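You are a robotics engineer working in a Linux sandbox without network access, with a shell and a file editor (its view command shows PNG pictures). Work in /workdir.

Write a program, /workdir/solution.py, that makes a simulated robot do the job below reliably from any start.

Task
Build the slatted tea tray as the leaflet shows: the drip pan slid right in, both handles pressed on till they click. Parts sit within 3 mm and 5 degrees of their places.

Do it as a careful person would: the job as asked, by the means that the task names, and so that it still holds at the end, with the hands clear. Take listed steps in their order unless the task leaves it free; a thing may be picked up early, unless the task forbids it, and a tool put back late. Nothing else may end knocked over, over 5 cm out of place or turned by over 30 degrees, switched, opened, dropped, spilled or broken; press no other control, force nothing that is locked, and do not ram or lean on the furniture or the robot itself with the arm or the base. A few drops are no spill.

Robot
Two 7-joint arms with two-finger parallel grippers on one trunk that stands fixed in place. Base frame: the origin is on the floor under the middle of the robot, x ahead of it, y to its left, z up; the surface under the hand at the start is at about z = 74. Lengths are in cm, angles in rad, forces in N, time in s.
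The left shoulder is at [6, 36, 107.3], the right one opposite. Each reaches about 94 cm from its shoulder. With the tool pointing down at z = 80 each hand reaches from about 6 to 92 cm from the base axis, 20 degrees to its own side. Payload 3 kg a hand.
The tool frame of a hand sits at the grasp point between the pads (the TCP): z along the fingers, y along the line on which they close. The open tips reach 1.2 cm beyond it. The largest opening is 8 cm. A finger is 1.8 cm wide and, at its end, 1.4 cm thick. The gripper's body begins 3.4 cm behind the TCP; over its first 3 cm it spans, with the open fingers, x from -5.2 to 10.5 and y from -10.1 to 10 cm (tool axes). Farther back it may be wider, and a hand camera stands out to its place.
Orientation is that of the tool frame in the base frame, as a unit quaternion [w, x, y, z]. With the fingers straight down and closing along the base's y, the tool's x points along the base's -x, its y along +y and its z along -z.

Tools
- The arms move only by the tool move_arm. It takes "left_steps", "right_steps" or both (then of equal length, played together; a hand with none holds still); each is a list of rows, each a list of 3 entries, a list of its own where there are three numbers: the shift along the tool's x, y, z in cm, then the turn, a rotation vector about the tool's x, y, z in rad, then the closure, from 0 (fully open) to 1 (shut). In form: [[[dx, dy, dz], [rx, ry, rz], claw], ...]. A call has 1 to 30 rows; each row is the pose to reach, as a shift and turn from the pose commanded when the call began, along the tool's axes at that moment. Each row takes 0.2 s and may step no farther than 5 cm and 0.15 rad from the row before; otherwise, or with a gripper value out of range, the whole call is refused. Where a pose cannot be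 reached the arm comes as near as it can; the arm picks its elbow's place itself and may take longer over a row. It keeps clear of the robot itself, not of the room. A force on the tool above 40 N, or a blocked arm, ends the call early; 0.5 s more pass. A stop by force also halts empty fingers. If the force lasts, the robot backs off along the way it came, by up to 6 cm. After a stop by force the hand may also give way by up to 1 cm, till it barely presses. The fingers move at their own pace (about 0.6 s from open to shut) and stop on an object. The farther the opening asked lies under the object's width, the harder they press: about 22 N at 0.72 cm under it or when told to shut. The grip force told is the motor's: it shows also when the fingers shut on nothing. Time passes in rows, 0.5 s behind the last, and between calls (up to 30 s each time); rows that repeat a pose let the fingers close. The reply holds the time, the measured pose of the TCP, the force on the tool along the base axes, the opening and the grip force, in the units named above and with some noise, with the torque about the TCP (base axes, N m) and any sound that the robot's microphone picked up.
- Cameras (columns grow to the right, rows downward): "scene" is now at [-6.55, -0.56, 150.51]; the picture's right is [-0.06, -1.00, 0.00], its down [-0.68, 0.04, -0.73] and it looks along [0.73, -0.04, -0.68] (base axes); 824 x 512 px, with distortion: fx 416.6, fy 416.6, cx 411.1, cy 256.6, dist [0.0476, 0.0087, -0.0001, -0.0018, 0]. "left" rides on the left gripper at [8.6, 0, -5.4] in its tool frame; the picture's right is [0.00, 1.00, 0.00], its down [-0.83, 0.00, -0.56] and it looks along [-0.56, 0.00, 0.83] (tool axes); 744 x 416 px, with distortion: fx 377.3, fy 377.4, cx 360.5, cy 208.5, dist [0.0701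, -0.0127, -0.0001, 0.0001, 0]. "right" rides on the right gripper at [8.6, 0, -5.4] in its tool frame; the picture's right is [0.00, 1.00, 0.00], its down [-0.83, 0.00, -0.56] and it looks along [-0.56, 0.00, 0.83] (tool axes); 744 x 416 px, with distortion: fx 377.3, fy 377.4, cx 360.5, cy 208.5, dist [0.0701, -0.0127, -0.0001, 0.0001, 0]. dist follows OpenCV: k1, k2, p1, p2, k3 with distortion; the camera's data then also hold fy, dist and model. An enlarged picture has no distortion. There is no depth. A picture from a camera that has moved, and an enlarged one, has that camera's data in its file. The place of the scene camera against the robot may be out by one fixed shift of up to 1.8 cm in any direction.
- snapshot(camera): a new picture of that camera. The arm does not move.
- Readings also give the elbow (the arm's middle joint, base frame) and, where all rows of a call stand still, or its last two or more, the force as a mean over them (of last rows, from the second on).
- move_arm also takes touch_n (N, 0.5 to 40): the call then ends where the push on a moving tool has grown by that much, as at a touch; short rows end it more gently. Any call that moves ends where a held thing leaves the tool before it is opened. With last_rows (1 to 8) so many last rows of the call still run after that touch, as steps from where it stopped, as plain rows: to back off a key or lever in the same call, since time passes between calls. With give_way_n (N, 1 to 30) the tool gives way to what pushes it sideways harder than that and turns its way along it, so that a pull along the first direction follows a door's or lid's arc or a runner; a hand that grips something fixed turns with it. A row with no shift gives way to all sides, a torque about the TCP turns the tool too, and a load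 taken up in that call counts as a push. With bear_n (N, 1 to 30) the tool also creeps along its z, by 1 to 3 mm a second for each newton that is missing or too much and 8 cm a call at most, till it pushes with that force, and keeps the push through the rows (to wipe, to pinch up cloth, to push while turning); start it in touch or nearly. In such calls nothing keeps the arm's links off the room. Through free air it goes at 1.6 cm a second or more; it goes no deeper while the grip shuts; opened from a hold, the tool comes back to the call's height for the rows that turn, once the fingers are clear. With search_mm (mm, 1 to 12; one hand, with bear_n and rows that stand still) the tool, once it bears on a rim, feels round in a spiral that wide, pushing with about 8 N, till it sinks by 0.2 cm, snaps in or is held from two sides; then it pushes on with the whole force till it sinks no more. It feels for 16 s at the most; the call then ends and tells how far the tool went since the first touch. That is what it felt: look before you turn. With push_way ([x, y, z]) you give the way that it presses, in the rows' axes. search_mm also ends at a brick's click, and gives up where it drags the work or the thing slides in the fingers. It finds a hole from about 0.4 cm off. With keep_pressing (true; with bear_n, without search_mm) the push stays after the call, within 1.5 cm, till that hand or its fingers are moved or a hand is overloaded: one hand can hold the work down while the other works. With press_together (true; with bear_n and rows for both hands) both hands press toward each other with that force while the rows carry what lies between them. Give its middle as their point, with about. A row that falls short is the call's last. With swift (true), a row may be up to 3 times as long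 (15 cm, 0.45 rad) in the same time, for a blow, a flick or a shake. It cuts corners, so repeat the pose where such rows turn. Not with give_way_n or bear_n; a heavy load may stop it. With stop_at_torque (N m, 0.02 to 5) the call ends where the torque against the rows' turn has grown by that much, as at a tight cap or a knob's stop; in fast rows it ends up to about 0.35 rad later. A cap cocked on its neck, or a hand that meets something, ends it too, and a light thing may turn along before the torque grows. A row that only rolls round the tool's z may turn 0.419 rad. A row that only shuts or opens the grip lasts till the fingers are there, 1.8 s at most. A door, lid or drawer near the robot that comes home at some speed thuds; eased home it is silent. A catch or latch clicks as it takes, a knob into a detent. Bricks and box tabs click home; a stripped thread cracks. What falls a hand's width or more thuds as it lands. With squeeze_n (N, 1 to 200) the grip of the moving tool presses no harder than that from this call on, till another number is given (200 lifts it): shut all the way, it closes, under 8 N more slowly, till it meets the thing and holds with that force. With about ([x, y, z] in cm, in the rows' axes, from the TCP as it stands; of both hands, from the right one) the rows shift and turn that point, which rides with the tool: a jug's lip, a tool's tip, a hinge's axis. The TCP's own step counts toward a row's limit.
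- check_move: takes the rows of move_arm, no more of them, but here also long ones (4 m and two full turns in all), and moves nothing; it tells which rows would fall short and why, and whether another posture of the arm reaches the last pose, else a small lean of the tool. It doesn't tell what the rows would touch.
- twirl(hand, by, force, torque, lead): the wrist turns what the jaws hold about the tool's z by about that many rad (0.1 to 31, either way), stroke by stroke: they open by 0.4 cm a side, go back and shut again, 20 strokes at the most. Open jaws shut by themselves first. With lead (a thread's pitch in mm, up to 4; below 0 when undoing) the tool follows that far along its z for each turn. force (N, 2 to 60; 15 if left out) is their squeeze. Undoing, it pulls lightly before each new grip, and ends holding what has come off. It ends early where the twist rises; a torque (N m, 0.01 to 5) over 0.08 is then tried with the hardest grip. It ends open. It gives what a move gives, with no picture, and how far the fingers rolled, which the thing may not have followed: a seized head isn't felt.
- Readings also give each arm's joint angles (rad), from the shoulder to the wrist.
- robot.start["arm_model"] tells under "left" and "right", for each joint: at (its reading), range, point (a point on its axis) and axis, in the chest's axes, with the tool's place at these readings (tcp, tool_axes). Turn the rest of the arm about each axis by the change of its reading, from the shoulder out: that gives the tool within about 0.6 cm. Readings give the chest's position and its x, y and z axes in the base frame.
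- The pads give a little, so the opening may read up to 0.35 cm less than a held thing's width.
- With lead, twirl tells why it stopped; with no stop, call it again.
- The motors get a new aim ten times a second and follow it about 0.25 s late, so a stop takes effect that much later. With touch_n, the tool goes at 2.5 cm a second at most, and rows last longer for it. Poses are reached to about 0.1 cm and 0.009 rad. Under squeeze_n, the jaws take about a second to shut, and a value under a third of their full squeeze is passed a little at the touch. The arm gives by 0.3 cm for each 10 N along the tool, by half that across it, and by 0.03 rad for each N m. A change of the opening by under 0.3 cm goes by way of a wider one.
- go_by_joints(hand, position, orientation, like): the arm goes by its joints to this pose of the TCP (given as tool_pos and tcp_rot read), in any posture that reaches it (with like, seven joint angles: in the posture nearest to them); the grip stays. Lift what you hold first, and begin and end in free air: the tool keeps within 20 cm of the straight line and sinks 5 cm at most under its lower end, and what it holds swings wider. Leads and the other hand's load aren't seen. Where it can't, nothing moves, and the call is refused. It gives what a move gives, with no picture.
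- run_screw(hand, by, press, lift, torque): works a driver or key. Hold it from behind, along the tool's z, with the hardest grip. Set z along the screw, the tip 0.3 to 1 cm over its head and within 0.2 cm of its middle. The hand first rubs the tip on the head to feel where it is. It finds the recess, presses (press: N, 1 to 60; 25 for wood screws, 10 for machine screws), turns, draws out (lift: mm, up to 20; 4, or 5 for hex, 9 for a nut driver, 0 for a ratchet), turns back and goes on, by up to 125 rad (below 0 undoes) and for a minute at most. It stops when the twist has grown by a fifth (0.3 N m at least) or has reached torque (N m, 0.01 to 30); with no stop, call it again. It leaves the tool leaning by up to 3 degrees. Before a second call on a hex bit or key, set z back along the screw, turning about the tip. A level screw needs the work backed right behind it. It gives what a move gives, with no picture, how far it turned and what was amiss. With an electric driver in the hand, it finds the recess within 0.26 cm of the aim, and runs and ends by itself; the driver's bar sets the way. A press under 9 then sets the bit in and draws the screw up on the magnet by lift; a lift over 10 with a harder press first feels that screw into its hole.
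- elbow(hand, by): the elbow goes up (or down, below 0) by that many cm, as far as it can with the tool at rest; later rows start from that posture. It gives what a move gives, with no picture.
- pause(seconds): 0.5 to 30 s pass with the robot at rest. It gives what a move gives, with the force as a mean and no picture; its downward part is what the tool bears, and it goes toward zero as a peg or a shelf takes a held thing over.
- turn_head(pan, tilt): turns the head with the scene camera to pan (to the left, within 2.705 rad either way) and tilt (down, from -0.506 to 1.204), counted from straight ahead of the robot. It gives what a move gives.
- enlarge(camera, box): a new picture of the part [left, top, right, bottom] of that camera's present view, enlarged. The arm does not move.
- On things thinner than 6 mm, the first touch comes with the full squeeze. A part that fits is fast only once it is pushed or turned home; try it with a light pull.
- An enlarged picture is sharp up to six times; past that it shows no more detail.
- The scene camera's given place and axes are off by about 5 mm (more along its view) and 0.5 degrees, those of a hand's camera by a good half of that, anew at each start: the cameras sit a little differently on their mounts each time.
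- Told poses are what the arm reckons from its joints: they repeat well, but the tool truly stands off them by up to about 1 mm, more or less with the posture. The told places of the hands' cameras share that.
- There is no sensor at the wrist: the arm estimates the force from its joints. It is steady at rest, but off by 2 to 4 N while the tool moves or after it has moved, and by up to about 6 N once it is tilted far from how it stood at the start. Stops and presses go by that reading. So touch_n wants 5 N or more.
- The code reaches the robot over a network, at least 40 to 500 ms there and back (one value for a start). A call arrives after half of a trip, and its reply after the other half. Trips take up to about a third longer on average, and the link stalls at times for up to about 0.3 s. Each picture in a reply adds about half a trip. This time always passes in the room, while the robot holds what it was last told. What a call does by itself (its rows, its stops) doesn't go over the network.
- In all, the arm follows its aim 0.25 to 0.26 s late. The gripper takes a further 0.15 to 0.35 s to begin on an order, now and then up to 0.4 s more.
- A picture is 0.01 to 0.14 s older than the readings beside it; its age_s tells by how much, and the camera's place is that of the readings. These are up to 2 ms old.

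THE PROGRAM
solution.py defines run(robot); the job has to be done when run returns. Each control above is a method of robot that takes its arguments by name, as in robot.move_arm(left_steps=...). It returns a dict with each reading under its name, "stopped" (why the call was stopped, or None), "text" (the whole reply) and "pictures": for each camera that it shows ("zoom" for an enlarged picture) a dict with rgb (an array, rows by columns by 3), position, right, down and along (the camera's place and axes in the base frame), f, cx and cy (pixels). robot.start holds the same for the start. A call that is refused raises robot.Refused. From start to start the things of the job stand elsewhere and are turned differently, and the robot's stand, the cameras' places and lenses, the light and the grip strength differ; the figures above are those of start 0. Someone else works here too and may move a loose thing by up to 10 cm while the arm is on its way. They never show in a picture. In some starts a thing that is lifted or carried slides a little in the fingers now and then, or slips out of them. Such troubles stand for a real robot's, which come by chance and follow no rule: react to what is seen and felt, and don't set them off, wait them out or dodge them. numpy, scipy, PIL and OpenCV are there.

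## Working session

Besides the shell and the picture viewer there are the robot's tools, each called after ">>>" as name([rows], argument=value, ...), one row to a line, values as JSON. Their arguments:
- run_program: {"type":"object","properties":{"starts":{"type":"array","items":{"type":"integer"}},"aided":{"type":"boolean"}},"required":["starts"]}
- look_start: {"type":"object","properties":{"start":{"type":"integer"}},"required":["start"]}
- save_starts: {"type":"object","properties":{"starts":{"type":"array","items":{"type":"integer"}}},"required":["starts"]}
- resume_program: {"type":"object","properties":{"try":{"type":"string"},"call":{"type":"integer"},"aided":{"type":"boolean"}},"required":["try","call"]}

Start 0 reads:
time_s: 0.0
left_tool_pos: [52.71, 26.92, 101.59]
left_tcp_rot: [0.0, -0.001, 1.0, 0.0]
left_force: [0.0, 0.0, 0.0]
left_moment: [0.0, 0.0, 0.0]
left_gripper_width: 8.01
left_finger_force: 0.0
left_joint angles: [0.106, -0.145, 0.084, 2.388, 0.016, 0.899, 0.182]
left_elbow: [9.49, 34.91, 139.81]
right_tool_pos: [52.94, -26.84, 100.63]
right_tcp_rot: [0.0, 0.0, 1.0, 0.0]
right_force: [0.0, 0.0, 0.0]
right_moment: [0.0, 0.0, 0.0]
right_gripper_width: 8.01
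right_finger_force: 0.0
right_joint angles: [0.093, -0.124, 0.099, 2.393, 0.016, 0.873, 0.18]
right_elbow: [10.09, -34.81, 139.7]
chest position: [-0.02, -0.01, 107.3]
chest axes: [[1.0, 0.0, 0.0], [0.0, 1.0, 0.0], [0.0, 0.0, 1.0]]
head pan, tilt: [-0.056, 0.752]
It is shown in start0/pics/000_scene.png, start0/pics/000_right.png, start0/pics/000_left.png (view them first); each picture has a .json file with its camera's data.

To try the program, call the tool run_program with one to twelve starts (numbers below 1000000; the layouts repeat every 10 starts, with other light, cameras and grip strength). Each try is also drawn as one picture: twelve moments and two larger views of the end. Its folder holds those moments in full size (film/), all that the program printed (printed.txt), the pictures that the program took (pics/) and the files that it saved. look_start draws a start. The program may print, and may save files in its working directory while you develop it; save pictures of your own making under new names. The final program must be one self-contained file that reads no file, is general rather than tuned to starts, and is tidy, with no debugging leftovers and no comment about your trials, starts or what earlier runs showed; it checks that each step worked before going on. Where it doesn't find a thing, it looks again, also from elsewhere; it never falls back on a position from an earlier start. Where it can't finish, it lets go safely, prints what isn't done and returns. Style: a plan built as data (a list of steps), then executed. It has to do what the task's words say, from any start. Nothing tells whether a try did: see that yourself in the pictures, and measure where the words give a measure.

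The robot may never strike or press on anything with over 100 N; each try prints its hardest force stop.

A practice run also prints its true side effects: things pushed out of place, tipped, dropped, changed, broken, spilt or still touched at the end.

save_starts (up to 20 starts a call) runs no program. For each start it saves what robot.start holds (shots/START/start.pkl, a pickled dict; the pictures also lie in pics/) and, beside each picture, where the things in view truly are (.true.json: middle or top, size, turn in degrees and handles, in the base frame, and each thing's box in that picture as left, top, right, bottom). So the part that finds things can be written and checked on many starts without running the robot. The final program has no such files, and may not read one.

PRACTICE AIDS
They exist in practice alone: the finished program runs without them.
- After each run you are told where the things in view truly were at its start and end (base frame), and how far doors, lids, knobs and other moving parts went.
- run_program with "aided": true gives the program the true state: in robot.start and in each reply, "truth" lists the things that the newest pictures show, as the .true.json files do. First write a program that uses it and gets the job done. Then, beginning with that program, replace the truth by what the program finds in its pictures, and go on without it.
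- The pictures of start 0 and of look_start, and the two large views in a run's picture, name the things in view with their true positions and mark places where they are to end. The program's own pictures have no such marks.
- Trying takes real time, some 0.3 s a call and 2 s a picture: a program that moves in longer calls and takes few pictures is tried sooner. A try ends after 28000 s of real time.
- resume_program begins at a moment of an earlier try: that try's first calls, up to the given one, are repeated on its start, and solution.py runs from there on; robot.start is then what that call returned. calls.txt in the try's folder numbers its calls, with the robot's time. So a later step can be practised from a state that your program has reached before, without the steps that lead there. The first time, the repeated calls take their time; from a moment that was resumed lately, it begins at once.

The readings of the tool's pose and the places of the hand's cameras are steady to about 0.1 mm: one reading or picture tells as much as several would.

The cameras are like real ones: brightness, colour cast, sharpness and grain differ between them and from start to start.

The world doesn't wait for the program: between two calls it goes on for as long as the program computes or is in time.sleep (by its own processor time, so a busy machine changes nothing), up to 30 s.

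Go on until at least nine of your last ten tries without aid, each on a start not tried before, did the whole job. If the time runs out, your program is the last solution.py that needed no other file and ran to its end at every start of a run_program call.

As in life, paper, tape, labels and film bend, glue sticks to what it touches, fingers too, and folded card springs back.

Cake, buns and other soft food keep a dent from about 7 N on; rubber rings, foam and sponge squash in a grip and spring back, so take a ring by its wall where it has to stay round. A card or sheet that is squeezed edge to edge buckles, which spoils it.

```bash
cd /workdir; ls -laR . | head -50; cat start0/pics/*.json; nproc; free -g; python3 -V; pip list 2>/dev/null
```

```text
.:
total 16
drwxr-xr-x  4 agent agent 4096 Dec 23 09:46 .
drwxr-xr-x 22 root  root  4096 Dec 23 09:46 ..
drwxr-xr-x  2 agent agent 4096 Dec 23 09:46 pics
drwxr-xr-x  3 agent agent 4096 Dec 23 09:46 start0

./pics:
total 8
drwxr-xr-x 2 agent agent 4096 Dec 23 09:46 .
drwxr-xr-x 4 agent agent 4096 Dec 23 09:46 ..

./start0:
total 12
drwxr-xr-x 3 agent agent 4096 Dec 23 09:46 .
drwxr-xr-x 4 agent agent 4096 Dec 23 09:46 ..
drwxr-xr-x 2 agent agent 4096 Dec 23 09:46 pics

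./start0/pics:
total 1248
drwxr-xr-x 2 agent agent   4096 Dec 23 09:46 .
drwxr-xr-x 3 agent agent   4096 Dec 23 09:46 ..
-rw-r--r-- 1 agent agent    270 Jan  1  1970 000_left.json
-rw-r--r-- 1 agent agent 373640 Jan  1  1970 000_left.png
-rw-r--r-- 1 agent agent    272 Jan  1  1970 000_right.json
-rw-r--r-- 1 agent agent 371788 Jan  1  1970 000_right.png
-rw-r--r-- 1 agent agent    276 Jan  1  1970 000_scene.json
-rw-r--r-- 1 agent agent 506824 Jan  1  1970 000_scene.png
{"position": [44.16, 26.87, 106.99], "right": [-0.0025, 1.0, 0.0002], "down": [0.827, 0.0019, 0.5621], "along": [0.5621, 0.0015, -0.827], "f": 377.3, "cx": 360.5, "cy": 208.5, "fy": 377.4, "dist": [0.0701, -0.0127, -0.0001, 0.0001, 0], "model": "radial", "age_s": 0.043}{"position": [44.37, -26.78, 106.03], "right": [-0.001, 1.0, 0.0004], "down": [0.8271, 0.0006, 0.5621], "along": [0.5621, 0.0009, -0.8271], "f": 377.3, "cx": 360.5, "cy": 208.5, "fy": 377.4, "dist": [0.0701, -0.0127, -0.0001, 0.0001, 0], "model": "radial", "age_s": 0.022}{"position": [-6.55, -0.56, 150.51], "right": [-0.0564, -0.9984, 0.0], "down": [-0.6817, 0.0385, -0.7307], "along": [0.7295, -0.0412, -0.6828], "f": 416.6, "cx": 411.1, "cy": 256.6, "fy": 416.6, "dist": [0.0476, 0.0087, -0.0001, -0.0018, 0], "model": "radial", "age_s": 0.052}2
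               total        used        free      shared  buff/cache   available
Mem:               3           0           3           0           0           3
Swap:              0           0           0
Python 3.13.15
```

View /workdir/start0/pics/000_scene.png

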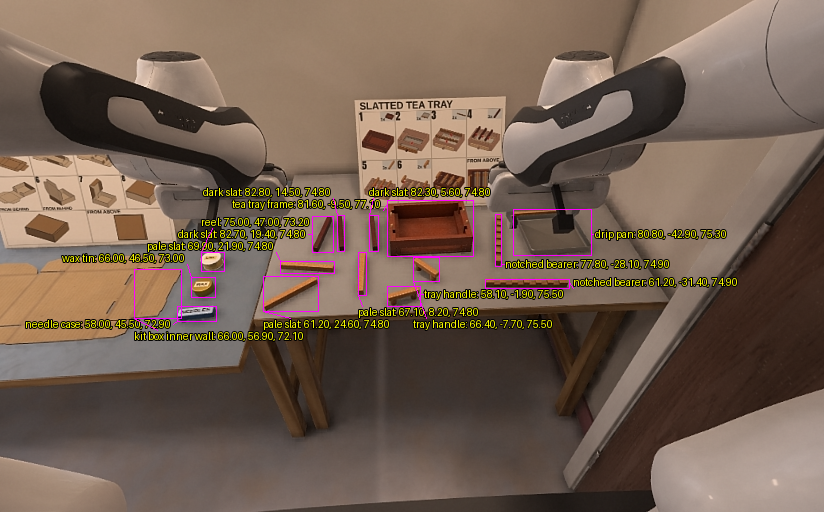

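View /workdir/start0/pics/000_left.png

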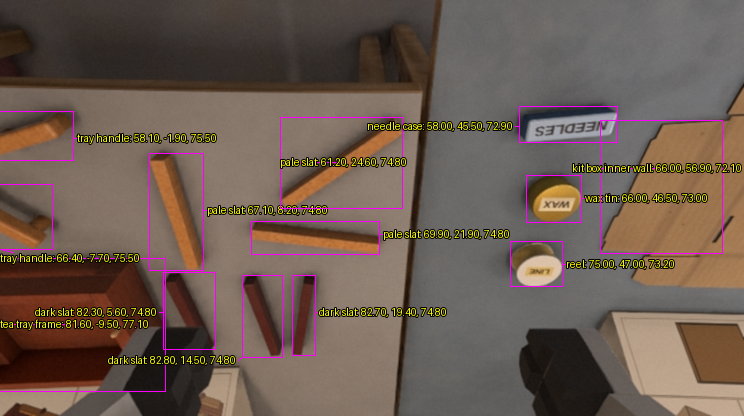

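View /workdir/start0/pics/000_right.png

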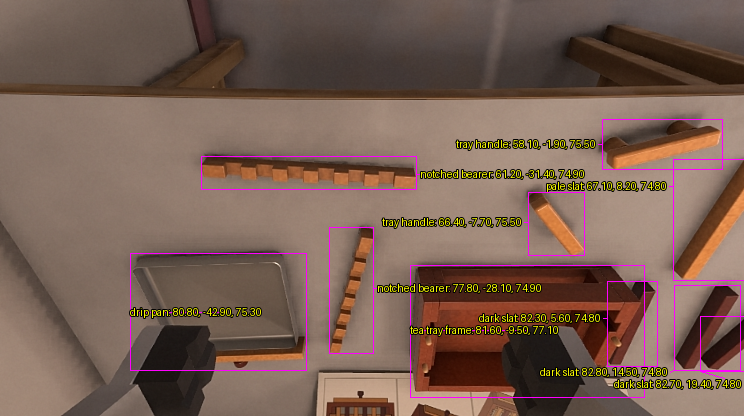

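>>> save_starts(starts=[0,1,2,3,4,5,6,7,8,9])

```text
shots/0: start.pkl, pics/000_scene.true.json, pics/000_right.true.json, pics/000_left.true.json
shots/1: start.pkl, pics/000_scene.true.json, pics/000_right.true.json, pics/000_left.true.json
shots/2: start.pkl, pics/000_scene.true.json, pics/000_right.true.json, pics/000_left.true.json
shots/3: start.pkl, pics/000_scene.true.json, pics/000_right.true.json, pics/000_left.true.json
shots/4: start.pkl, pics/000_scene.true.json, pics/000_right.true.json, pics/000_left.true.json
shots/5: start.pkl, pics/000_scene.true.json, pics/000_right.true.json, pics/000_left.true.json
shots/6: start.pkl, pics/000_scene.true.json, pics/000_right.true.json, pics/000_left.true.json
shots/7: start.pkl, pics/000_scene.true.json, pics/000_right.true.json, pics/000_left.true.json
shots/8: start.pkl, pics/000_scene.true.json, pics/000_right.true.json, pics/000_left.true.json
shots/9: start.pkl, pics/000_scene.true.json, pics/000_right.true.json, pics/000_left.true.json
```

```bash
cd /workdir; cat > solution.py <<'E'
import pickle
def run(robot):
    s=robot.start
    print({k:(v if k not in('pictures',) else list(v)) for k,v in s.items()})
    print([m for m in dir(robot)])
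    r=robot.enlarge(camera="scene",box=[345,90,515,215])
    print(r['text'])
    r=robot.enlarge(camera="scene",box=[350,95,435,160])
    r=robot.enlarge(camera="scene",box=[425,95,510,160])
    r=robot.enlarge(camera="scene",box=[350,150,435,215])
    r=robot.enlarge(camera="scene",box=[425,150,510,215])
    r=robot.enlarge(camera="scene",box=[370,190,490,270])
    print({k:v for k,v in r['pictures']['zoom'].items() if k!='rgb'}, r['pictures']['zoom']['rgb'].shape)
E
```

```text
(no output)
```

>>> run_program(starts=[0], aided=true)

```text
start 0: the program ran to its end; ended at 4 s after 6 calls; force stops 0; side effects: none; picture: runs/002_start0/film.png
truly, at the start (base frame, cm): tea tray frame middle [81.6, -9.5, 77.1], turned -89.0 degrees; drip pan middle [80.8, -42.9, 75.3], turned 93.0 degrees; notched bearer middle [61.2, -31.4, 74.9], turned -93.0 degrees; notched bearer middle [77.8, -28.1, 74.9], turned 168.0 degrees; dark slat middle [82.3, 5.6, 74.8], turned -85.0 degrees; pale slat middle [67.1, 8.2, 74.8], turned 90.0 degrees; dark slat middle [82.8, 14.5, 74.8], turned 97.0 degrees; pale slat middle [69.9, 21.9, 74.8], turned 172.0 degrees; dark slat middle [82.7, 19.4, 74.8], turned 79.0 degrees; pale slat middle [61.2, 24.6, 74.8], turned 37.0 degrees; tray handle middle [58.1, -1.9, 75.5], turned 17.0 degrees; tray handle middle [66.4, -7.7, 75.5], turned -48.0 degrees; needle case middle [58.0, 45.5, 72.9], turned -85.0 degrees; wax tin middle [66.0, 46.5, 73.0], turned -90.0 degrees; reel middle [75.0, 47.0, 73.2], turned -90.0 degrees; kit box inner wall middle [66.0, 56.9, 72.1], turned to -0.0 degrees (shut 90.0, open 0.0)
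truly, at the end (base frame, cm): tea tray frame middle [81.6, -9.5, 77.1], turned -89.0 degrees; drip pan middle [80.8, -42.9, 75.3], turned 93.0 degrees; notched bearer middle [61.2, -31.4, 74.9], turned -93.0 degrees; notched bearer middle [77.8, -28.1, 74.9], turned 168.0 degrees; dark slat middle [82.3, 5.6, 74.8], turned -85.0 degrees; pale slat middle [67.1, 8.2, 74.8], turned 90.0 degrees; dark slat middle [82.8, 14.5, 74.8], turned 97.0 degrees; pale slat middle [69.9, 21.9, 74.8], turned 172.0 degrees; dark slat middle [82.7, 19.4, 74.8], turned 79.0 degrees; pale slat middle [61.2, 24.6, 74.8], turned 37.0 degrees; tray handle middle [58.1, -1.9, 75.5], turned 17.0 degrees; tray handle middle [66.4, -7.7, 75.5], turned -48.0 degrees; needle case middle [58.0, 45.5, 72.9], turned -85.0 degrees; wax tin middle [66.0, 46.5, 73.0], turned -90.0 degrees; reel middle [75.0, 47.0, 73.2], turned -90.0 degrees; kit box inner wall middle [66.0, 56.9, 72.1], turned to -0.0 degrees (shut 90.0, open 0.0)
truly, parts that move: kit box inner wall turns from 90 (shut) to 0 (open) degrees: -0 at the start, -0 to -0 on the way, -0 at the end
[66.0, 56.9, 72.1], 'handles': [[66.0, 55.2, 72.1]], 'moves': 'turns', 'axis': [-1.0, 0.0, 0.0], 'pivot': [66.0, 59.4, 72.1], 'now': -0.0, 'shut_open': [90.0, 0.0]}], 'pictures': ['scene', 'right', 'left'], 'arm_model': {'left': {'at': [0.10559, -0.14504, 0.08465, 2.38796, 0.01571, 0.89815, 0.18082], 'range': [[-2.86234, 2.86234], [-1.72788, 1.72788], [-2.86234, 2.86234], [0.10472, 3.03687], [-2.86234, 2.86234], [-0.57596, 3.12414], [-3.64774, 2.07694]], 'point': [[6.0, 36.0, 0.0], [6.0, 36.0, 0.0], [1.46, 36.48, 31.27], [9.47, 34.93, 32.46], [44.06, 28.52, 14.99], [44.06, 28.52, 14.99], [52.72, 26.95, 4.29]], 'axis': [[0.0, 0.0, -1.0],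 [0.1054, 0.9944, 0.0], [0.1437, -0.0152, -0.9895], [0.1882, 0.9821, 0.0122], [-0.7697, 0.1398, 0.623], [0.1786, 0.9839, -0.0001], [-0.0002, 0.0001, 1.0]], 'slides': [False, False, False, False, False, False, False], 'tcp': [52.72, 26.94, -5.71], 'tool_axes': [[-1.0, -0.0013, -0.0002], [-0.0013, 1.0, -0.0001], [0.0002, -0.0001, -1.0]]}, 'right': {'at': [0.09268, -0.12462, 0.09896, 2.39197, 0.01606, 0.87354, 0.18064], 'range': [[-2.86234, 2.86234], [-1.72788, 1.72788], [-2.86234, 2.86234], [0.10472, 3.03687], [-2.86234, 2.86234], [-0.57596, 3.12414], [-3.64774, 2.07694]], 'point': [[6.0, -36.0, 0.0], [6.0, -36.0, 0.0], [2.09, -36.36, 31.35], [10.12, -34.8, 32.38], [44.27, -28.43, 14.04], [44.27, -28.43, 14.04], [52.93, -26.84, 3.35]], 'axis': [[0.0, 0.0, 1.0], [-0.0926, 0.9957, 0.0], [-0.1238, -0.0115, 0.9922], [-0.1898, 0.9818, -0.0123], [0.7542, 0.1378, -0.6421], [-0.1796, 0.9837, 0.0001], [0.0001, 0.0001, -1.0]], 'slides': [False, False, False, False, False, False, False], 'tcp': [52.93, -26.84, -6.65], 'tool_axes': [[-1.0, 0.0, -0.0001], [0.0, 1.0, 0.0001], [0.0001, 0.0001, -1.0]]}}}
['Refused', '__class__', '__delattr__', '__dict__', '__dir__', '__doc__', '__eq__', '__firstlineno__', '__format__', '__ge__', '__getattr__', '__getattribute__', '__getstate__', '__gt__', '__hash__', '__init__', '__init_subclass__', '__le__', '__lt__', '__module__', '__ne__', '__new__', '__reduce__', '__reduce_ex__', '__repr__', '__setattr__', '__sizeof__', '__static_attributes__', '__str__', '__subclasshook__', '__weakref__', '_answer', '_n', 'start']
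4.13 times; it has an f, cx and cy of its own
{'position': array([ -6.55,  -0.56, 150.51]), 'right': array([-0.0564, -0.9984,  0.    ]), 'down': array([-0.6817,  0.0385, -0.7307]), 'along': array([ 0.7295, -0.0412, -0.6828]), 'f': 2665.1, 'cx': 291.1, 'cy': 425.3, 'age_s': 0.053} (511, 824, 3)
```

```bash
cd /workdir; ls -R runs | head -60; cat runs/002_start0/printed.txt | head -c 7000; echo; cat shots/0/pics/000_scene.true.json
```

```text
runs:
002_start0

runs/002_start0:
calls.txt
film
film.png
pics
printed.txt
solution.py

runs/002_start0/film:
00_0s.png
01_0s.png
02_0s.png
03_0s.png
04_0s.png
05_0s.png
06_4s.png
07_4s.png
08_4s.png
09_4s.png
10_4s.png
11_4s.png

runs/002_start0/pics:
000_left.json
000_left.png
000_right.json
000_right.png
000_scene.json
000_scene.png
001_zoom.json
001_zoom.png
002_zoom.json
002_zoom.png
003_zoom.json
003_zoom.png
004_zoom.json
004_zoom.png
005_zoom.json
005_zoom.png
006_zoom.json
006_zoom.png
{'stopped': None, 'text': 'time_s: 0.0\nleft_tool_pos: [52.71, 26.92, 101.59]\nleft_tcp_rot: [0.0, -0.001, 1.0, 0.0]\nleft_force: [0.0, 0.0, 0.0]\nleft_moment: [0.0, 0.0, 0.0]\nleft_gripper_width: 8.01\nleft_finger_force: 0.0\nleft_joint angles: [0.106, -0.145, 0.084, 2.388, 0.016, 0.899, 0.182]\nleft_elbow: [9.49, 34.91, 139.81]\nright_tool_pos: [52.94, -26.84, 100.63]\nright_tcp_rot: [0.0, 0.0, 1.0, 0.0]\nright_force: [0.0, 0.0, 0.0]\nright_moment: [0.0, 0.0, 0.0]\nright_gripper_width: 8.01\nright_finger_force: 0.0\nright_joint angles: [0.093, -0.124, 0.099, 2.393, 0.016, 0.873, 0.18]\nright_elbow: [10.09, -34.81, 139.7]\nchest position: [-0.02, -0.01, 107.3]\nchest axes: [[1.0, 0.0, 0.0], [0.0, 1.0, 0.0], [0.0, 0.0, 1.0]]\nhead pan, tilt: [-0.056, 0.752]', 'time_s': 0.0, 'left_tool_pos': [52.71, 26.92, 101.59], 'left_tcp_rot': [0.0, -0.001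, 1.0, 0.0], 'left_force': [0.0, 0.0, 0.0], 'left_moment': [0.0, 0.0, 0.0], 'left_gripper_width': 8.01, 'left_finger_force': 0.0, 'left_joint angles': [0.106, -0.145, 0.084, 2.388, 0.016, 0.899, 0.182], 'left_elbow': [9.49, 34.91, 139.81], 'right_tool_pos': [52.94, -26.84, 100.63], 'right_tcp_rot': [0.0, 0.0, 1.0, 0.0], 'right_force': [0.0, 0.0, 0.0], 'right_moment': [0.0, 0.0, 0.0], 'right_gripper_width': 8.01, 'right_finger_force': 0.0, 'right_joint angles': [0.093, -0.124, 0.099, 2.393, 0.016, 0.873, 0.18], 'right_elbow': [10.09, -34.81, 139.7], 'chest position': [-0.02, -0.01, 107.3], 'chest axes': [[1.0, 0.0, 0.0], [0.0, 1.0, 0.0], [0.0, 0.0, 1.0]], 'head pan, tilt': [-0.056, 0.752], 'truth': [{'name': 'tea tray frame', 'centre': [81.6, -9.5, 77.1], 'size': [21.3, 16.0, 6.2], 'yaw': -89.0, 'tilt': 0, 'foot_top_z': [74.0, 80.2]}, {'name': 'drip pan', 'centre': [80.8, -42.9, 75.3], 'size': [17.2, 17.8, 2.6], 'yaw': 93.0, 'tilt': 0, 'foot_top_z': [74.0, 76.6]}, {'name': 'notched bearer', 'centre': [61.2, -31.4, 74.9], 'size': [19.4, 1.3, 1.8], 'yaw': -93.0, 'tilt': 0, 'foot_top_z': [74.0, 75.8]}, {'name': 'notched bearer', 'centre': [77.8, -28.1, 74.9], 'size': [19.4, 1.3, 1.8], 'yaw': 168.0, 'tilt': 0, 'foot_top_z': [74.0, 75.8]}, {'name': 'dark slat', 'centre': [82.3, 5.6, 74.8], 'size': [1.3, 13.4, 1.6], 'yaw': -85.0, 'tilt': 0, 'foot_top_z': [74.0, 75.6]}, {'name': 'pale slat', 'centre': [67.1, 8.2, 74.8], 'size': [1.3, 13.4, 1.6], 'yaw': 90.0, 'tilt': 0, 'foot_top_z': [74.0, 75.6]}, {'name': 'dark slat', 'centre': [82.8, 14.5, 74.8], 'size': [1.3, 13.4, 1.6], 'yaw': 97.0, 'tilt': 0, 'foot_top_z': [74.0, 75.6]}, {'name': 'pale slat', 'centre': [69.9, 21.9, 74.8], 'size': [1.3, 13.4, 1.6], 'yaw': 172.0, 'tilt': 0, 'foot_top_z': [74.0, 75.6]}, {'name': 'dark slat', 'centre':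 [82.7, 19.4, 74.8], 'size': [1.3, 13.4, 1.6], 'yaw': 79.0, 'tilt': 0, 'foot_top_z': [74.0, 75.6]}, {'name': 'pale slat', 'centre': [61.2, 24.6, 74.8], 'size': [1.3, 13.4, 1.6], 'yaw': 37.0, 'tilt': 0, 'foot_top_z': [74.0, 75.6]}, {'name': 'tray handle', 'centre': [58.1, -1.9, 75.5], 'size': [1.5, 7.6, 3.0], 'yaw': 17.0, 'tilt': 0, 'foot_top_z': [74.0, 77.0]}, {'name': 'tray handle', 'centre': [66.4, -7.7, 75.5], 'size': [1.5, 7.6, 3.0], 'yaw': -48.0, 'tilt': 0, 'foot_top_z': [74.0, 77.0]}, {'name': 'needle case', 'centre': [58.0, 45.5, 72.9], 'size': [7.5, 2.2, 1.8], 'yaw': -85.0, 'tilt': 0, 'foot_top_z': [72.0, 73.8]}, {'name': 'wax tin', 'centre': [66.0, 46.5, 73.0], 'size': [4.6, 4.6, 2.1], 'yaw': -90.0, 'tilt': 0, 'foot_top_z': [72.0, 74.1]}, {'name': 'reel', 'centre': [75.0, 47.0, 73.2], 'size': [4.8, 4.8, 2.4], 'yaw': -90.0, 'tilt': 0, 'foot_top_z': [72.0, 74.4]}, {'name': 'kit box inner wall', 'centre': [66.0, 56.9, 72.1], 'handles': [[66.0, 55.2, 72.1]], 'moves': 'turns', 'axis': [-1.0, 0.0, 0.0], 'pivot': [66.0, 59.4, 72.1], 'now': -0.0, 'shut_open': [90.0, 0.0]}], 'pictures': ['scene', 'right', 'left'], 'arm_model': {'left': {'at': [0.10559, -0.14504, 0.08465, 2.38796, 0.01571, 0.89815, 0.18082], 'range': [[-2.86234, 2.86234], [-1.72788, 1.72788], [-2.86234, 2.86234], [0.10472, 3.03687], [-2.86234, 2.86234], [-0.57596, 3.12414], [-3.64774, 2.07694]], 'point': [[6.0, 36.0, 0.0], [6.0, 36.0, 0.0], [1.46, 36.48, 31.27], [9.47, 34.93, 32.46], [44.06, 28.52, 14.99], [44.06, 28.52, 14.99], [52.72, 26.95, 4.29]], 'axis': [[0.0, 0.0, -1.0], [0.1054, 0.9944, 0.0], [0.1437, -0.0152, -0.9895], [0.1882, 0.9821, 0.0122], [-0.7697, 0.1398, 0.623], [0.1786, 0.9839, -0.0001], [-0.0002, 0.0001, 1.0]], 'slides': [False, False, False, False, False, False, False], 'tcp': [52.72,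 26.94, -5.71], 'tool_axes': [[-1.0, -0.0013, -0.0002], [-0.0013, 1.0, -0.0001], [0.0002, -0.0001, -1.0]]}, 'right': {'at': [0.09268, -0.12462, 0.09896, 2.39197, 0.01606, 0.87354, 0.18064], 'range': [[-2.86234, 2.86234], [-1.72788, 1.72788], [-2.86234, 2.86234], [0.10472, 3.03687], [-2.86234, 2.86234], [-0.57596, 3.12414], [-3.64774, 2.07694]], 'point': [[6.0, -36.0, 0.0], [6.0, -36.0, 0.0], [2.09, -36.36, 31.35], [10.12, -34.8, 32.38], [44.27, -28.43, 14.04], [44.27, -28.43, 14.04], [52.93, -26.84, 3.35]], 'axis': [[0.0, 0.0, 1.0], [-0.0926, 0.9957, 0.0], [-0.1238, -0.0115, 0.9922], [-0.1898, 0.9818, -0.0123], [0.7542, 0.1378, -0.6421], [-0.1796, 0.9837, 0.0001], [0.0001, 0.0001, -1.0]], 'slides': [False, False, False, False, False, False, False], 'tcp': [52.93, -26.84, -6.65], 'tool_axes': [[-1.0, 0.0, -0.0001], [0.0, 1.0, 0.0001], [0.0001, 0.0001, -1.0]]}}}
['Refused', '__class__', '__delattr__', '__dict__', '__dir__', '__doc__', '__eq__', '__firstlineno__', '__format__', '__ge__', '__getattr__', '__getattribute__', '__getstate__', '__gt__', '__hash__', '__init__', '__init_subclass__', '__le__', '__lt__', '__module__', '__ne__', '__new__', '__reduce__', '__reduce_ex__', '__repr__', '__setattr__', '__sizeof__', '__static_attributes__', '__str__', '__subclasshook__', '__weakref__', '_answer', '_n', 'start']
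4.13 times; it has an f, cx and cy of its own
{'position': array([ -6.55,  -0.56, 150.51]), 'right': array([-0.0564, -0.9984,  0.    ]), 'down': array([-0.6817,  0.0385, -0.7307]), 'along': array([ 0.7295, -0.0412, -0.6828]), 'f': 2665.1, 'cx': 291.1, 'cy': 425.3, 'age_s': 0.053} (511, 824, 3)

{"time_s": 0.0, "things": [{"name": "tea tray frame", "centre": [81.6, -9.5, 77.1], "size": [21.3, 16.0, 6.2], "yaw": -89.0, "tilt": 0, "foot_top_z": [74.0, 80.2], "box": [387, 200, 473, 256]}, {"name": "drip pan", "centre": [80.8, -42.9, 75.3], "size": [17.2, 17.8, 2.6], "yaw": 93.0, "tilt": 0, "foot_top_z": [74.0, 76.6], "box": [513, 209, 591, 255]}, {"name": "notched bearer", "centre": [61.2, -31.4, 74.9], "size": [19.4, 1.3, 1.8], "yaw": -93.0, "tilt": 0, "foot_top_z": [74.0, 75.8], "box": [485, 279, 569, 288]}, {"name": "notched bearer", "centre": [77.8, -28.1, 74.9], "size": [19.4, 1.3, 1.8], "yaw": 168.0, "tilt": 0, "foot_top_z": [74.0, 75.8], "box": [495, 214, 501, 266]}, {"name": "dark slat", "centre": [82.3, 5.6, 74.8], "size": [1.3, 13.4, 1.6], "yaw": -85.0, "tilt": 0, "foot_top_z": [74.0, 75.6], "box": [369, 215, 378, 251]}, {"name": "pale slat", "centre": [67.1, 8.2, 74.8], "size": [1.3, 13.4, 1.6], "yaw": 90.0, "tilt": 0, "foot_top_z": [74.0, 75.6], "box": [358, 252, 366, 295]}, {"name": "dark slat", "centre": [82.8, 14.5, 74.8], "size": [1.3, 13.4, 1.6], "yaw": 97.0, "tilt": 0, "foot_top_z": [74.0, 75.6], "box": [337, 215, 344, 251]}, {"name": "pale slat", "centre": [69.9, 21.9, 74.8], "size": [1.3, 13.4, 1.6], "yaw": 172.0, "tilt": 0, "foot_top_z": [74.0, 75.6], "box": [280, 261, 334, 273]}, {"name": "dark slat", "centre": [82.7, 19.4, 74.8], "size": [1.3, 13.4, 1.6], "yaw": 79.0, "tilt": 0, "foot_top_z": [74.0, 75.6], "box": [312, 216, 333, 252]}, {"name": "pale slat",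 "centre": [61.2, 24.6, 74.8], "size": [1.3, 13.4, 1.6], "yaw": 37.0, "tilt": 0, "foot_top_z": [74.0, 75.6], "box": [263, 276, 318, 311]}, {"name": "tray handle", "centre": [58.1, -1.9, 75.5], "size": [1.5, 7.6, 3.0], "yaw": 17.0, "tilt": 0, "foot_top_z": [74.0, 77.0], "box": [387, 286, 420, 306]}, {"name": "tray handle", "centre": [66.4, -7.7, 75.5], "size": [1.5, 7.6, 3.0], "yaw": -48.0, "tilt": 0, "foot_top_z": [74.0, 77.0], "box": [413, 257, 439, 281]}, {"name": "needle case", "centre": [58.0, 45.5, 72.9], "size": [7.5, 2.2, 1.8], "yaw": -85.0, "tilt": 0, "foot_top_z": [72.0, 73.8], "box": [177, 306, 216, 321]}, {"name": "wax tin", "centre": [66.0, 46.5, 73.0], "size": [4.6, 4.6, 2.1], "yaw": -90.0, "tilt": 0, "foot_top_z": [72.0, 74.1], "box": [191, 277, 215, 297]}, {"name": "reel", "centre": [75.0, 47.0, 73.2], "size": [4.8, 4.8, 2.4], "yaw": -90.0, "tilt": 0, "foot_top_z": [72.0, 74.4], "box": [201, 252, 224, 271]}, {"name": "kit box inner wall", "centre": [66.0, 56.9, 72.1], "handles": [[66.0, 55.2, 72.1]], "moves": "turns", "axis": [-1.0, 0.0, 0.0], "pivot": [66.0, 59.4, 72.1], "now": -0.0, "shut_open": [90.0, 0.0], "box": [134, 269, 181, 318]}]}
```

View /workdir/runs/002_start0/pics/001_zoom.png

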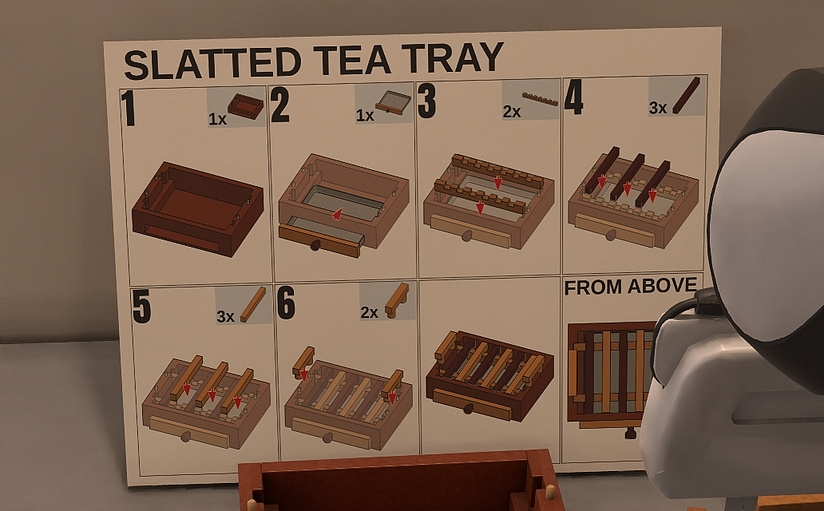

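View /workdir/runs/002_start0/pics/006_zoom.png

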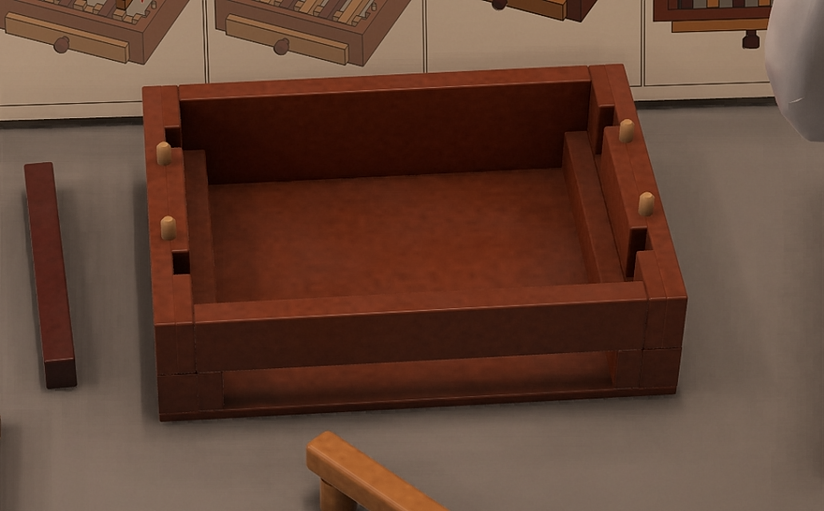

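View /workdir/runs/002_start0/film.png

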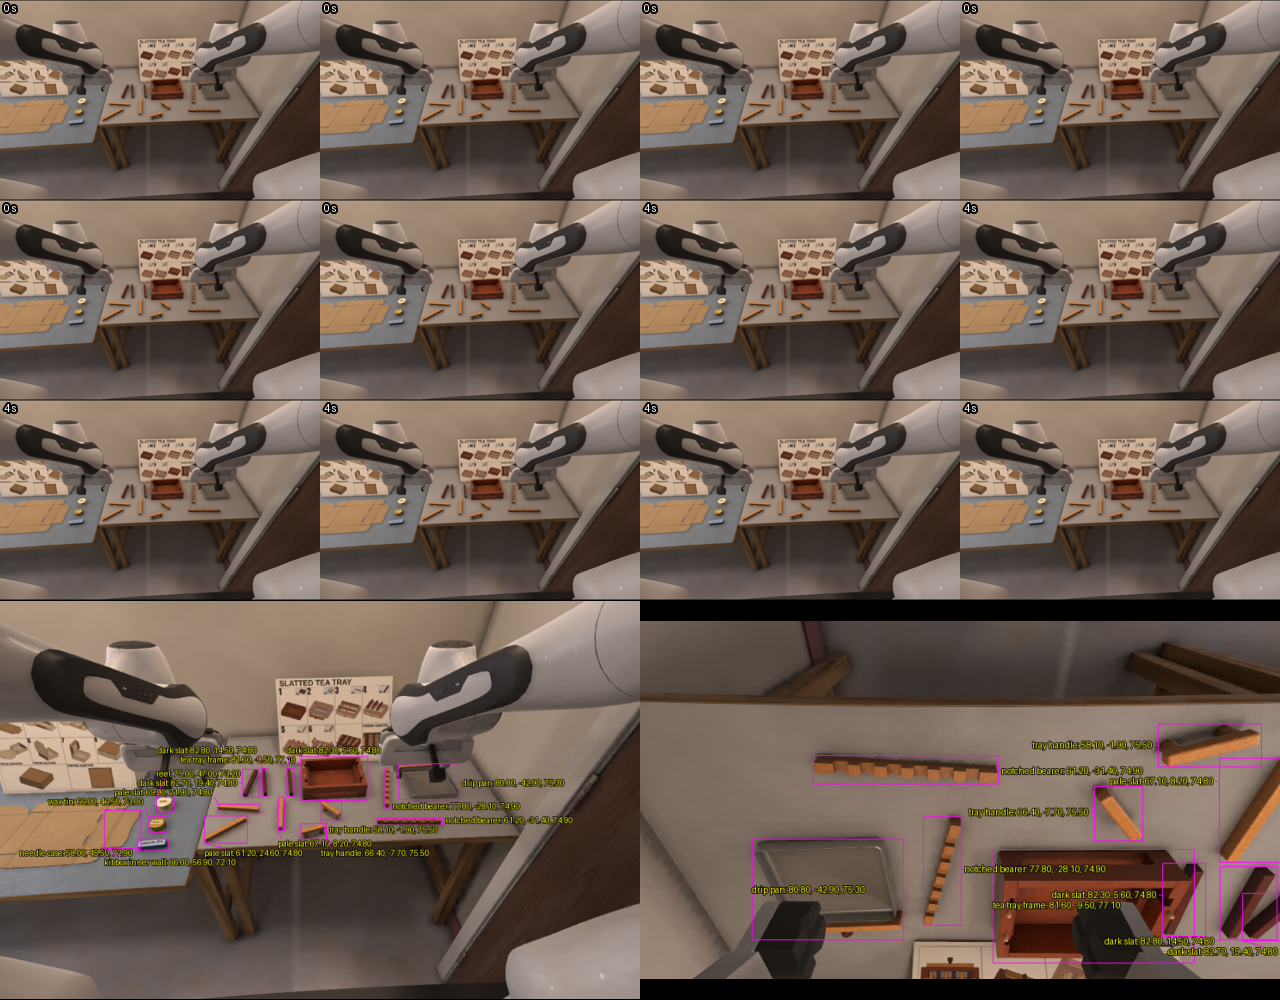

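```bash
cd /workdir; python3 - <<'E'
import pickle,json,cv2,numpy as np
ims=[]
for s in range(10):
    d=pickle.load(open(f'shots/{s}/start.pkl','rb'))
    t=json.load(open(f'shots/{s}/pics/000_scene.true.json'))['things']
    print('---',s,d['left_tool_pos'],d['right_tool_pos'],d['chest position'],d['head pan, tilt'], d['pictures']['scene']['position'])
    for x in t: print('  ',x['name'],x['centre'],x.get('size'),x.get('yaw'),x.get('tilt'))
    ims.append(d['pictures']['scene']['rgb'][:,:,::-1])
print({k:v for k,v in d['pictures']['scene'].items() if k!='rgb'})
cv2.imwrite('pics/a.png',np.vstack([np.hstack(ims[i:i+2]) for i in (0,2,4)]))
cv2.imwrite('pics/b.png',np.vstack([np.hstack(ims[i:i+2]) for i in (6,8)]))
E
```

```text
--- 0 [52.71, 26.92, 101.59] [52.94, -26.84, 100.63] [-0.02, -0.01, 107.3] [-0.056, 0.752] [ -6.55  -0.56 150.51]
   tea tray frame [81.6, -9.5, 77.1] [21.3, 16.0, 6.2] -89.0 0
   drip pan [80.8, -42.9, 75.3] [17.2, 17.8, 2.6] 93.0 0
   notched bearer [61.2, -31.4, 74.9] [19.4, 1.3, 1.8] -93.0 0
   notched bearer [77.8, -28.1, 74.9] [19.4, 1.3, 1.8] 168.0 0
   dark slat [82.3, 5.6, 74.8] [1.3, 13.4, 1.6] -85.0 0
   pale slat [67.1, 8.2, 74.8] [1.3, 13.4, 1.6] 90.0 0
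   dark slat [82.8, 14.5, 74.8] [1.3, 13.4, 1.6] 97.0 0
   pale slat [69.9, 21.9, 74.8] [1.3, 13.4, 1.6] 172.0 0
   dark slat [82.7, 19.4, 74.8] [1.3, 13.4, 1.6] 79.0 0
   pale slat [61.2, 24.6, 74.8] [1.3, 13.4, 1.6] 37.0 0
   tray handle [58.1, -1.9, 75.5] [1.5, 7.6, 3.0] 17.0 0
   tray handle [66.4, -7.7, 75.5] [1.5, 7.6, 3.0] -48.0 0
   needle case [58.0, 45.5, 72.9] [7.5, 2.2, 1.8] -85.0 0
   wax tin [66.0, 46.5, 73.0] [4.6, 4.6, 2.1] -90.0 0
   reel [75.0, 47.0, 73.2] [4.8, 4.8, 2.4] -90.0 0
   kit box inner wall [66.0, 56.9, 72.1] None None None
--- 1 [55.62, 21.06, 106.02] [56.65, -28.98, 108.62] [0.01, 0.01, 107.3] [-0.075, 0.759] [ -6.61  -0.74 150.43]
   tea tray frame [80.4, -7.0, 77.1] [21.3, 16.0, 6.2] -102.0 0
   drip pan [81.4, -36.2, 75.3] [17.2, 17.8, 2.6] -100.0 0
   notched bearer [58.9, -23.8, 74.9] [19.4, 1.3, 1.8] 88.0 0
   notched bearer [64.2, -35.6, 74.9] [19.4, 1.3, 1.8] 100.0 0
   dark slat [84.1, 7.9, 74.8] [1.3, 13.4, 1.6] -96.0 0
   pale slat [64.8, 8.9, 74.8] [1.3, 13.4, 1.6] -87.0 0
   dark slat [83.3, 12.7, 74.8] [1.3, 13.4, 1.6] -101.0 0
   pale slat [69.0, 20.1, 74.8] [1.3, 13.4, 1.6] -93.0 0
   dark slat [92.9, 20.5, 74.8] [1.3, 13.4, 1.6] -106.0 0
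   pale slat [77.0, 26.2, 74.8] [1.3, 13.4, 1.6] 66.0 0
   tray handle [61.3, 2.3, 75.5] [1.5, 7.6, 3.0] -70.0 0
   tray handle [63.0, -7.6, 75.5] [1.5, 7.6, 3.0] -23.0 0
   needle case [58.0, 45.5, 72.9] [7.5, 2.2, 1.8] -85.0 0
   wax tin [66.0, 46.5, 73.0] [4.6, 4.6, 2.1] -90.0 0
--- 2 [49.83, 18.16, 101.14] [51.32, -18.02, 105.96] [-0.0, 0.01, 107.31] [-0.035, 0.761] [ -6.6   -0.34 150.43]
   tea tray frame [80.8, -9.0, 77.1] [21.3, 16.0, 6.2] -111.0 0
   drip pan [81.6, -37.2, 75.3] [17.2, 17.8, 2.6] -171.0 0
   notched bearer [60.8, -18.8, 74.9] [19.4, 1.3, 1.8] -92.0 0
   notched bearer [64.5, -37.5, 74.9] [19.4, 1.3, 1.8] 93.0 0
   dark slat [85.1, 10.1, 74.8] [1.3, 13.4, 1.6] -86.0 0
   pale slat [67.0, 8.1, 74.8] [1.3, 13.4, 1.6] 78.0 0
   dark slat [83.5, 14.2, 74.8] [1.3, 13.4, 1.6] -90.0 0
   pale slat [64.1, 16.2, 74.8] [1.3, 13.4, 1.6] -99.0 0
   dark slat [92.4, 23.1, 74.8] [1.3, 13.4, 1.6] 158.0 0
   pale slat [65.8, 29.7, 74.8] [1.3, 13.4, 1.6] -165.0 0
   tray handle [63.0, -0.3, 75.5] [1.5, 7.6, 3.0] 90.0 0
   tray handle [63.4, -4.5, 75.5] [1.5, 7.6, 3.0] -78.0 0
   needle case [58.0, 45.5, 72.9] [7.5, 2.2, 1.8] -85.0 0
   wax tin [66.0, 46.5, 73.0] [4.6, 4.6, 2.1] -90.0 0
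--- 3 [52.67, 13.82, 104.14] [58.23, -24.05, 106.77] [0.01, 0.01, 107.3] [0.035, 0.812] [ -6.91   0.32 149.93]
   tea tray frame [81.0, -14.0, 77.1] [21.3, 16.0, 6.2] -81.0 0
   drip pan [82.8, -40.6, 75.3] [17.2, 17.8, 2.6] -93.0 0
   notched bearer [60.6, -24.2, 74.9] [19.4, 1.3, 1.8] 116.0 0
   notched bearer [68.9, -24.0, 74.9] [19.4, 1.3, 1.8] 91.0 0
   dark slat [84.3, 1.1, 74.8] [1.3, 13.4, 1.6] -95.0 0
   pale slat [60.2, 1.6, 74.8] [1.3, 13.4, 1.6] -47.0 0
   dark slat [82.4, 9.2, 74.8] [1.3, 13.4, 1.6] 67.0 0
   pale slat [64.4, 9.9, 74.8] [1.3, 13.4, 1.6] -96.0 0
   dark slat [80.3, 20.5, 74.8] [1.3, 13.4, 1.6] -153.0 0
   pale slat [63.4, 17.7, 74.8] [1.3, 13.4, 1.6] -127.0 0
   tray handle [64.8, -6.4, 75.5] [1.5, 7.6, 3.0] -93.0 0
   tray handle [60.5, -12.4, 75.5] [1.5, 7.6, 3.0] -83.0 0
   needle case [58.0, 40.5, 72.9] [7.5, 2.2, 1.8] -85.0 0
   wax tin [66.0, 41.5, 73.0] [4.6, 4.6, 2.1] -90.0 0
--- 4 [65.21, 23.64, 105.04] [60.4, -26.17, 100.43] [0.01, -0.01, 107.3] [-0.016, 0.812] [ -6.91  -0.15 149.92]
   tea tray frame [80.1, -10.1, 77.1] [21.3, 16.0, 6.2] 78.0 0
   drip pan [83.4, -39.3, 75.3] [17.2, 17.8, 2.6] -88.0 0
   notched bearer [59.4, -34.8, 74.9] [19.4, 1.3, 1.8] -77.0 0
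   notched bearer [66.4, -19.9, 74.9] [19.4, 1.3, 1.8] -85.0 0
   dark slat [82.7, 6.5, 74.8] [1.3, 13.4, 1.6] -94.0 0
   pale slat [64.5, 8.0, 74.8] [1.3, 13.4, 1.6] -77.0 0
   dark slat [81.7, 12.3, 74.8] [1.3, 13.4, 1.6] -79.0 0
   pale slat [67.9, 19.7, 74.8] [1.3, 13.4, 1.6] -86.0 0
   dark slat [90.2, 23.9, 74.8] [1.3, 13.4, 1.6] 71.0 0
   pale slat [71.4, 25.3, 74.8] [1.3, 13.4, 1.6] -105.0 0
   tray handle [62.2, 2.3, 75.5] [1.5, 7.6, 3.0] -80.0 0
   tray handle [58.1, -4.2, 75.5] [1.5, 7.6, 3.0] 117.0 0
   wax tin [66.0, 46.5, 73.0] [4.6, 4.6, 2.1] -90.0 0
   needle case [58.0, 45.5, 72.9] [7.5, 2.2, 1.8] -85.0 0
   reel [75.0, 47.0, 73.2] [4.8, 4.8, 2.4] -90.0 0
--- 5 [62.93, 15.8, 104.15] [58.79, -29.28, 102.99] [-0.01, -0.01, 107.32] [-0.175, 0.784] [ -6.88  -1.68 150.2 ]
   tea tray frame [80.3, -16.2, 77.1] [21.3, 16.0, 6.2] -177.0 0
   drip pan [85.5, -44.2, 75.3] [17.2, 17.8, 2.6] -162.0 0
   notched bearer [59.9, -31.3, 74.9] [19.4, 1.3, 1.8] -85.0 0
   notched bearer [77.2, -30.2, 74.9] [19.4, 1.3, 1.8] 3.0 0
   dark slat [84.6, -1.4, 74.8] [1.3, 13.4, 1.6] -62.0 0
   pale slat [70.6, 4.9, 74.8] [1.3, 13.4, 1.6] 3.0 0
   dark slat [80.8, 13.6, 74.8] [1.3, 13.4, 1.6] -115.0 0
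   pale slat [63.9, 10.3, 74.8] [1.3, 13.4, 1.6] -159.0 0
   dark slat [93.1, 22.1, 74.8] [1.3, 13.4, 1.6] -111.0 0
   pale slat [75.6, 25.9, 74.8] [1.3, 13.4, 1.6] -99.0 0
   tray handle [61.5, 1.1, 75.5] [1.5, 7.6, 3.0] -88.0 0
   tray handle [60.5, -11.9, 75.5] [1.5, 7.6, 3.0] 30.0 0
   needle case [58.0, 45.5, 72.9] [7.5, 2.2, 1.8] -85.0 0
   wax tin [66.0, 46.5, 73.0] [4.6, 4.6, 2.1] -90.0 0
--- 6 [64.0, 23.73, 102.88] [46.93, -21.83, 99.17] [0.01, 0.02, 107.29] [-0.169, 0.792] [ -6.93  -1.61 150.11]
   tea tray frame [79.8, -12.4, 77.1] [21.3, 16.0, 6.2] -89.0 0
   drip pan [82.0, -37.0, 75.3] [17.2, 17.8, 2.6] -86.0 0
   notched bearer [60.5, -28.3, 74.9] [19.4, 1.3, 1.8] 96.0 0
   notched bearer [66.2, -19.0, 74.9] [19.4, 1.3, 1.8] -95.0 0
   dark slat [80.9, 10.7, 74.8] [1.3, 13.4, 1.6] -61.0 0
   pale slat [63.9, 5.9, 74.8] [1.3, 13.4, 1.6] -74.0 0
   dark slat [87.1, 19.9, 74.8] [1.3, 13.4, 1.6] 87.0 0
   pale slat [65.3, 11.4, 74.8] [1.3, 13.4, 1.6] -98.0 0
   dark slat [81.1, 30.5, 74.8] [1.3, 13.4, 1.6] -158.0 0
   pale slat [69.7, 21.0, 74.8] [1.3, 13.4, 1.6] 129.0 0
   tray handle [63.4, -1.4, 75.5] [1.5, 7.6, 3.0] 52.0 0
   tray handle [58.5, -7.8, 75.5] [1.5, 7.6, 3.0] 97.0 0
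   needle case [58.0, 45.5, 72.9] [7.5, 2.2, 1.8] -85.0 0
   wax tin [66.0, 46.5, 73.0] [4.6, 4.6, 2.1] -90.0 0
   reel [75.0, 47.0, 73.2] [4.8, 4.8, 2.4] -90.0 0
--- 7 [58.8, 15.06, 107.71] [51.74, -27.33, 108.28] [-0.0, 0.01, 107.32] [-0.096, 0.785] [ -6.79  -0.93 150.18]
   tea tray frame [81.7, -19.0, 77.1] [21.3, 16.0, 6.2] -93.0 0
   drip pan [82.8, -45.5, 75.3] [17.2, 17.8, 2.6] -97.0 0
   notched bearer [60.0, -40.2, 74.9] [19.4, 1.3, 1.8] 108.0 0
   notched bearer [66.9, -28.7, 74.9] [19.4, 1.3, 1.8] -97.0 0
   dark slat [85.5, -3.4, 74.8] [1.3, 13.4, 1.6] -96.0 0
   pale slat [63.0, -0.3, 74.8] [1.3, 13.4, 1.6] -102.0 0
   dark slat [85.8, 2.8, 74.8] [1.3, 13.4, 1.6] -98.0 0
   pale slat [68.6, 5.6, 74.8] [1.3, 13.4, 1.6] -89.0 0
   dark slat [80.3, 13.0, 74.8] [1.3, 13.4, 1.6] -20.0 0
   pale slat [70.9, 14.8, 74.8] [1.3, 13.4, 1.6] 157.0 0
   tray handle [61.2, -11.6, 75.5] [1.5, 7.6, 3.0] -95.0 0
   tray handle [68.7, -8.1, 75.5] [1.5, 7.6, 3.0] -21.0 0
   needle case [58.0, 35.5, 72.9] [7.5, 2.2, 1.8] -85.0 0
   wax tin [66.0, 36.5, 73.0] [4.6, 4.6, 2.1] -90.0 0
   reel [75.0, 37.0, 73.2] [4.8, 4.8, 2.4] -90.0 0
--- 8 [51.04, 14.92, 106.0] [45.16, -25.54, 109.3] [0.01, 0.01, 107.32] [-0.072, 0.75] [ -6.56  -0.7  150.52]
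   tea tray frame [80.2, -14.5, 77.1] [21.3, 16.0, 6.2] -92.0 0
   drip pan [80.2, -37.3, 75.3] [17.2, 17.8, 2.6] 7.0 0
   notched bearer [58.1, -26.9, 74.9] [19.4, 1.3, 1.8] -85.0 0
   notched bearer [62.9, -29.2, 74.9] [19.4, 1.3, 1.8] -90.0 0
   dark slat [82.4, -0.3, 74.8] [1.3, 13.4, 1.6] -87.0 0
   pale slat [66.2, 7.0, 74.8] [1.3, 13.4, 1.6] 85.0 0
   dark slat [86.8, 8.0, 74.8] [1.3, 13.4, 1.6] -112.0 0
   pale slat [61.3, 17.2, 74.8] [1.3, 13.4, 1.6] -134.0 0
   dark slat [77.3, 18.2, 74.8] [1.3, 13.4, 1.6] 43.0 0
   pale slat [69.8, 19.8, 74.8] [1.3, 13.4, 1.6] 2.0 0
   tray handle [64.2, -3.0, 75.5] [1.5, 7.6, 3.0] 124.0 0
   tray handle [66.1, -15.1, 75.5] [1.5, 7.6, 3.0] 60.0 0
   needle case [58.0, 40.5, 72.9] [7.5, 2.2, 1.8] -85.0 0
   wax tin [66.0, 41.5, 73.0] [4.6, 4.6, 2.1] -90.0 0
--- 9 [60.49, 27.48, 108.01] [61.99, -31.75, 107.05] [0.01, -0.03, 107.3] [-0.138, 0.766] [ -6.72  -1.34 150.37]
   tea tray frame [80.4, -10.9, 77.1] [21.3, 16.0, 6.2] 99.0 0
   drip pan [82.1, -37.9, 75.3] [17.2, 17.8, 2.6] -10.0 0
   notched bearer [58.9, -30.0, 74.9] [19.4, 1.3, 1.8] 80.0 0
   notched bearer [65.9, -24.5, 74.9] [19.4, 1.3, 1.8] -100.0 0
   dark slat [74.9, 4.6, 74.8] [1.3, 13.4, 1.6] -81.0 0
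   pale slat [66.5, 9.0, 74.8] [1.3, 13.4, 1.6] -91.0 0
   dark slat [82.0, 10.9, 74.8] [1.3, 13.4, 1.6] -89.0 0
   pale slat [67.7, 15.9, 74.8] [1.3, 13.4, 1.6] -96.0 0
   dark slat [80.0, 22.7, 74.8] [1.3, 13.4, 1.6] 163.0 0
   pale slat [67.9, 21.4, 74.8] [1.3, 13.4, 1.6] -94.0 0
   tray handle [63.9, 2.2, 75.5] [1.5, 7.6, 3.0] -144.0 0
   tray handle [62.8, -6.2, 75.5] [1.5, 7.6, 3.0] -57.0 0
   needle case [58.0, 45.5, 72.9] [7.5, 2.2, 1.8] -85.0 0
   wax tin [66.0, 46.5, 73.0] [4.6, 4.6, 2.1] -90.0 0
   reel [75.0, 47.0, 73.2] [4.8, 4.8, 2.4] -90.0 0
{'position': array([ -6.72,  -1.34, 150.37]), 'right': array([-0.1367, -0.9906,  0.    ]), 'down': array([-0.6868,  0.0948, -0.7206]), 'along': array([ 0.7139, -0.0985, -0.6933]), 'f': 399.6, 'cx': 411.1, 'cy': 256.6, 'fy': 399.6, 'dist': array([ 0.0476,  0.0087, -0.0001, -0.0018,  0.    ]), 'model': 'radial', 'age_s': 0.034}
```

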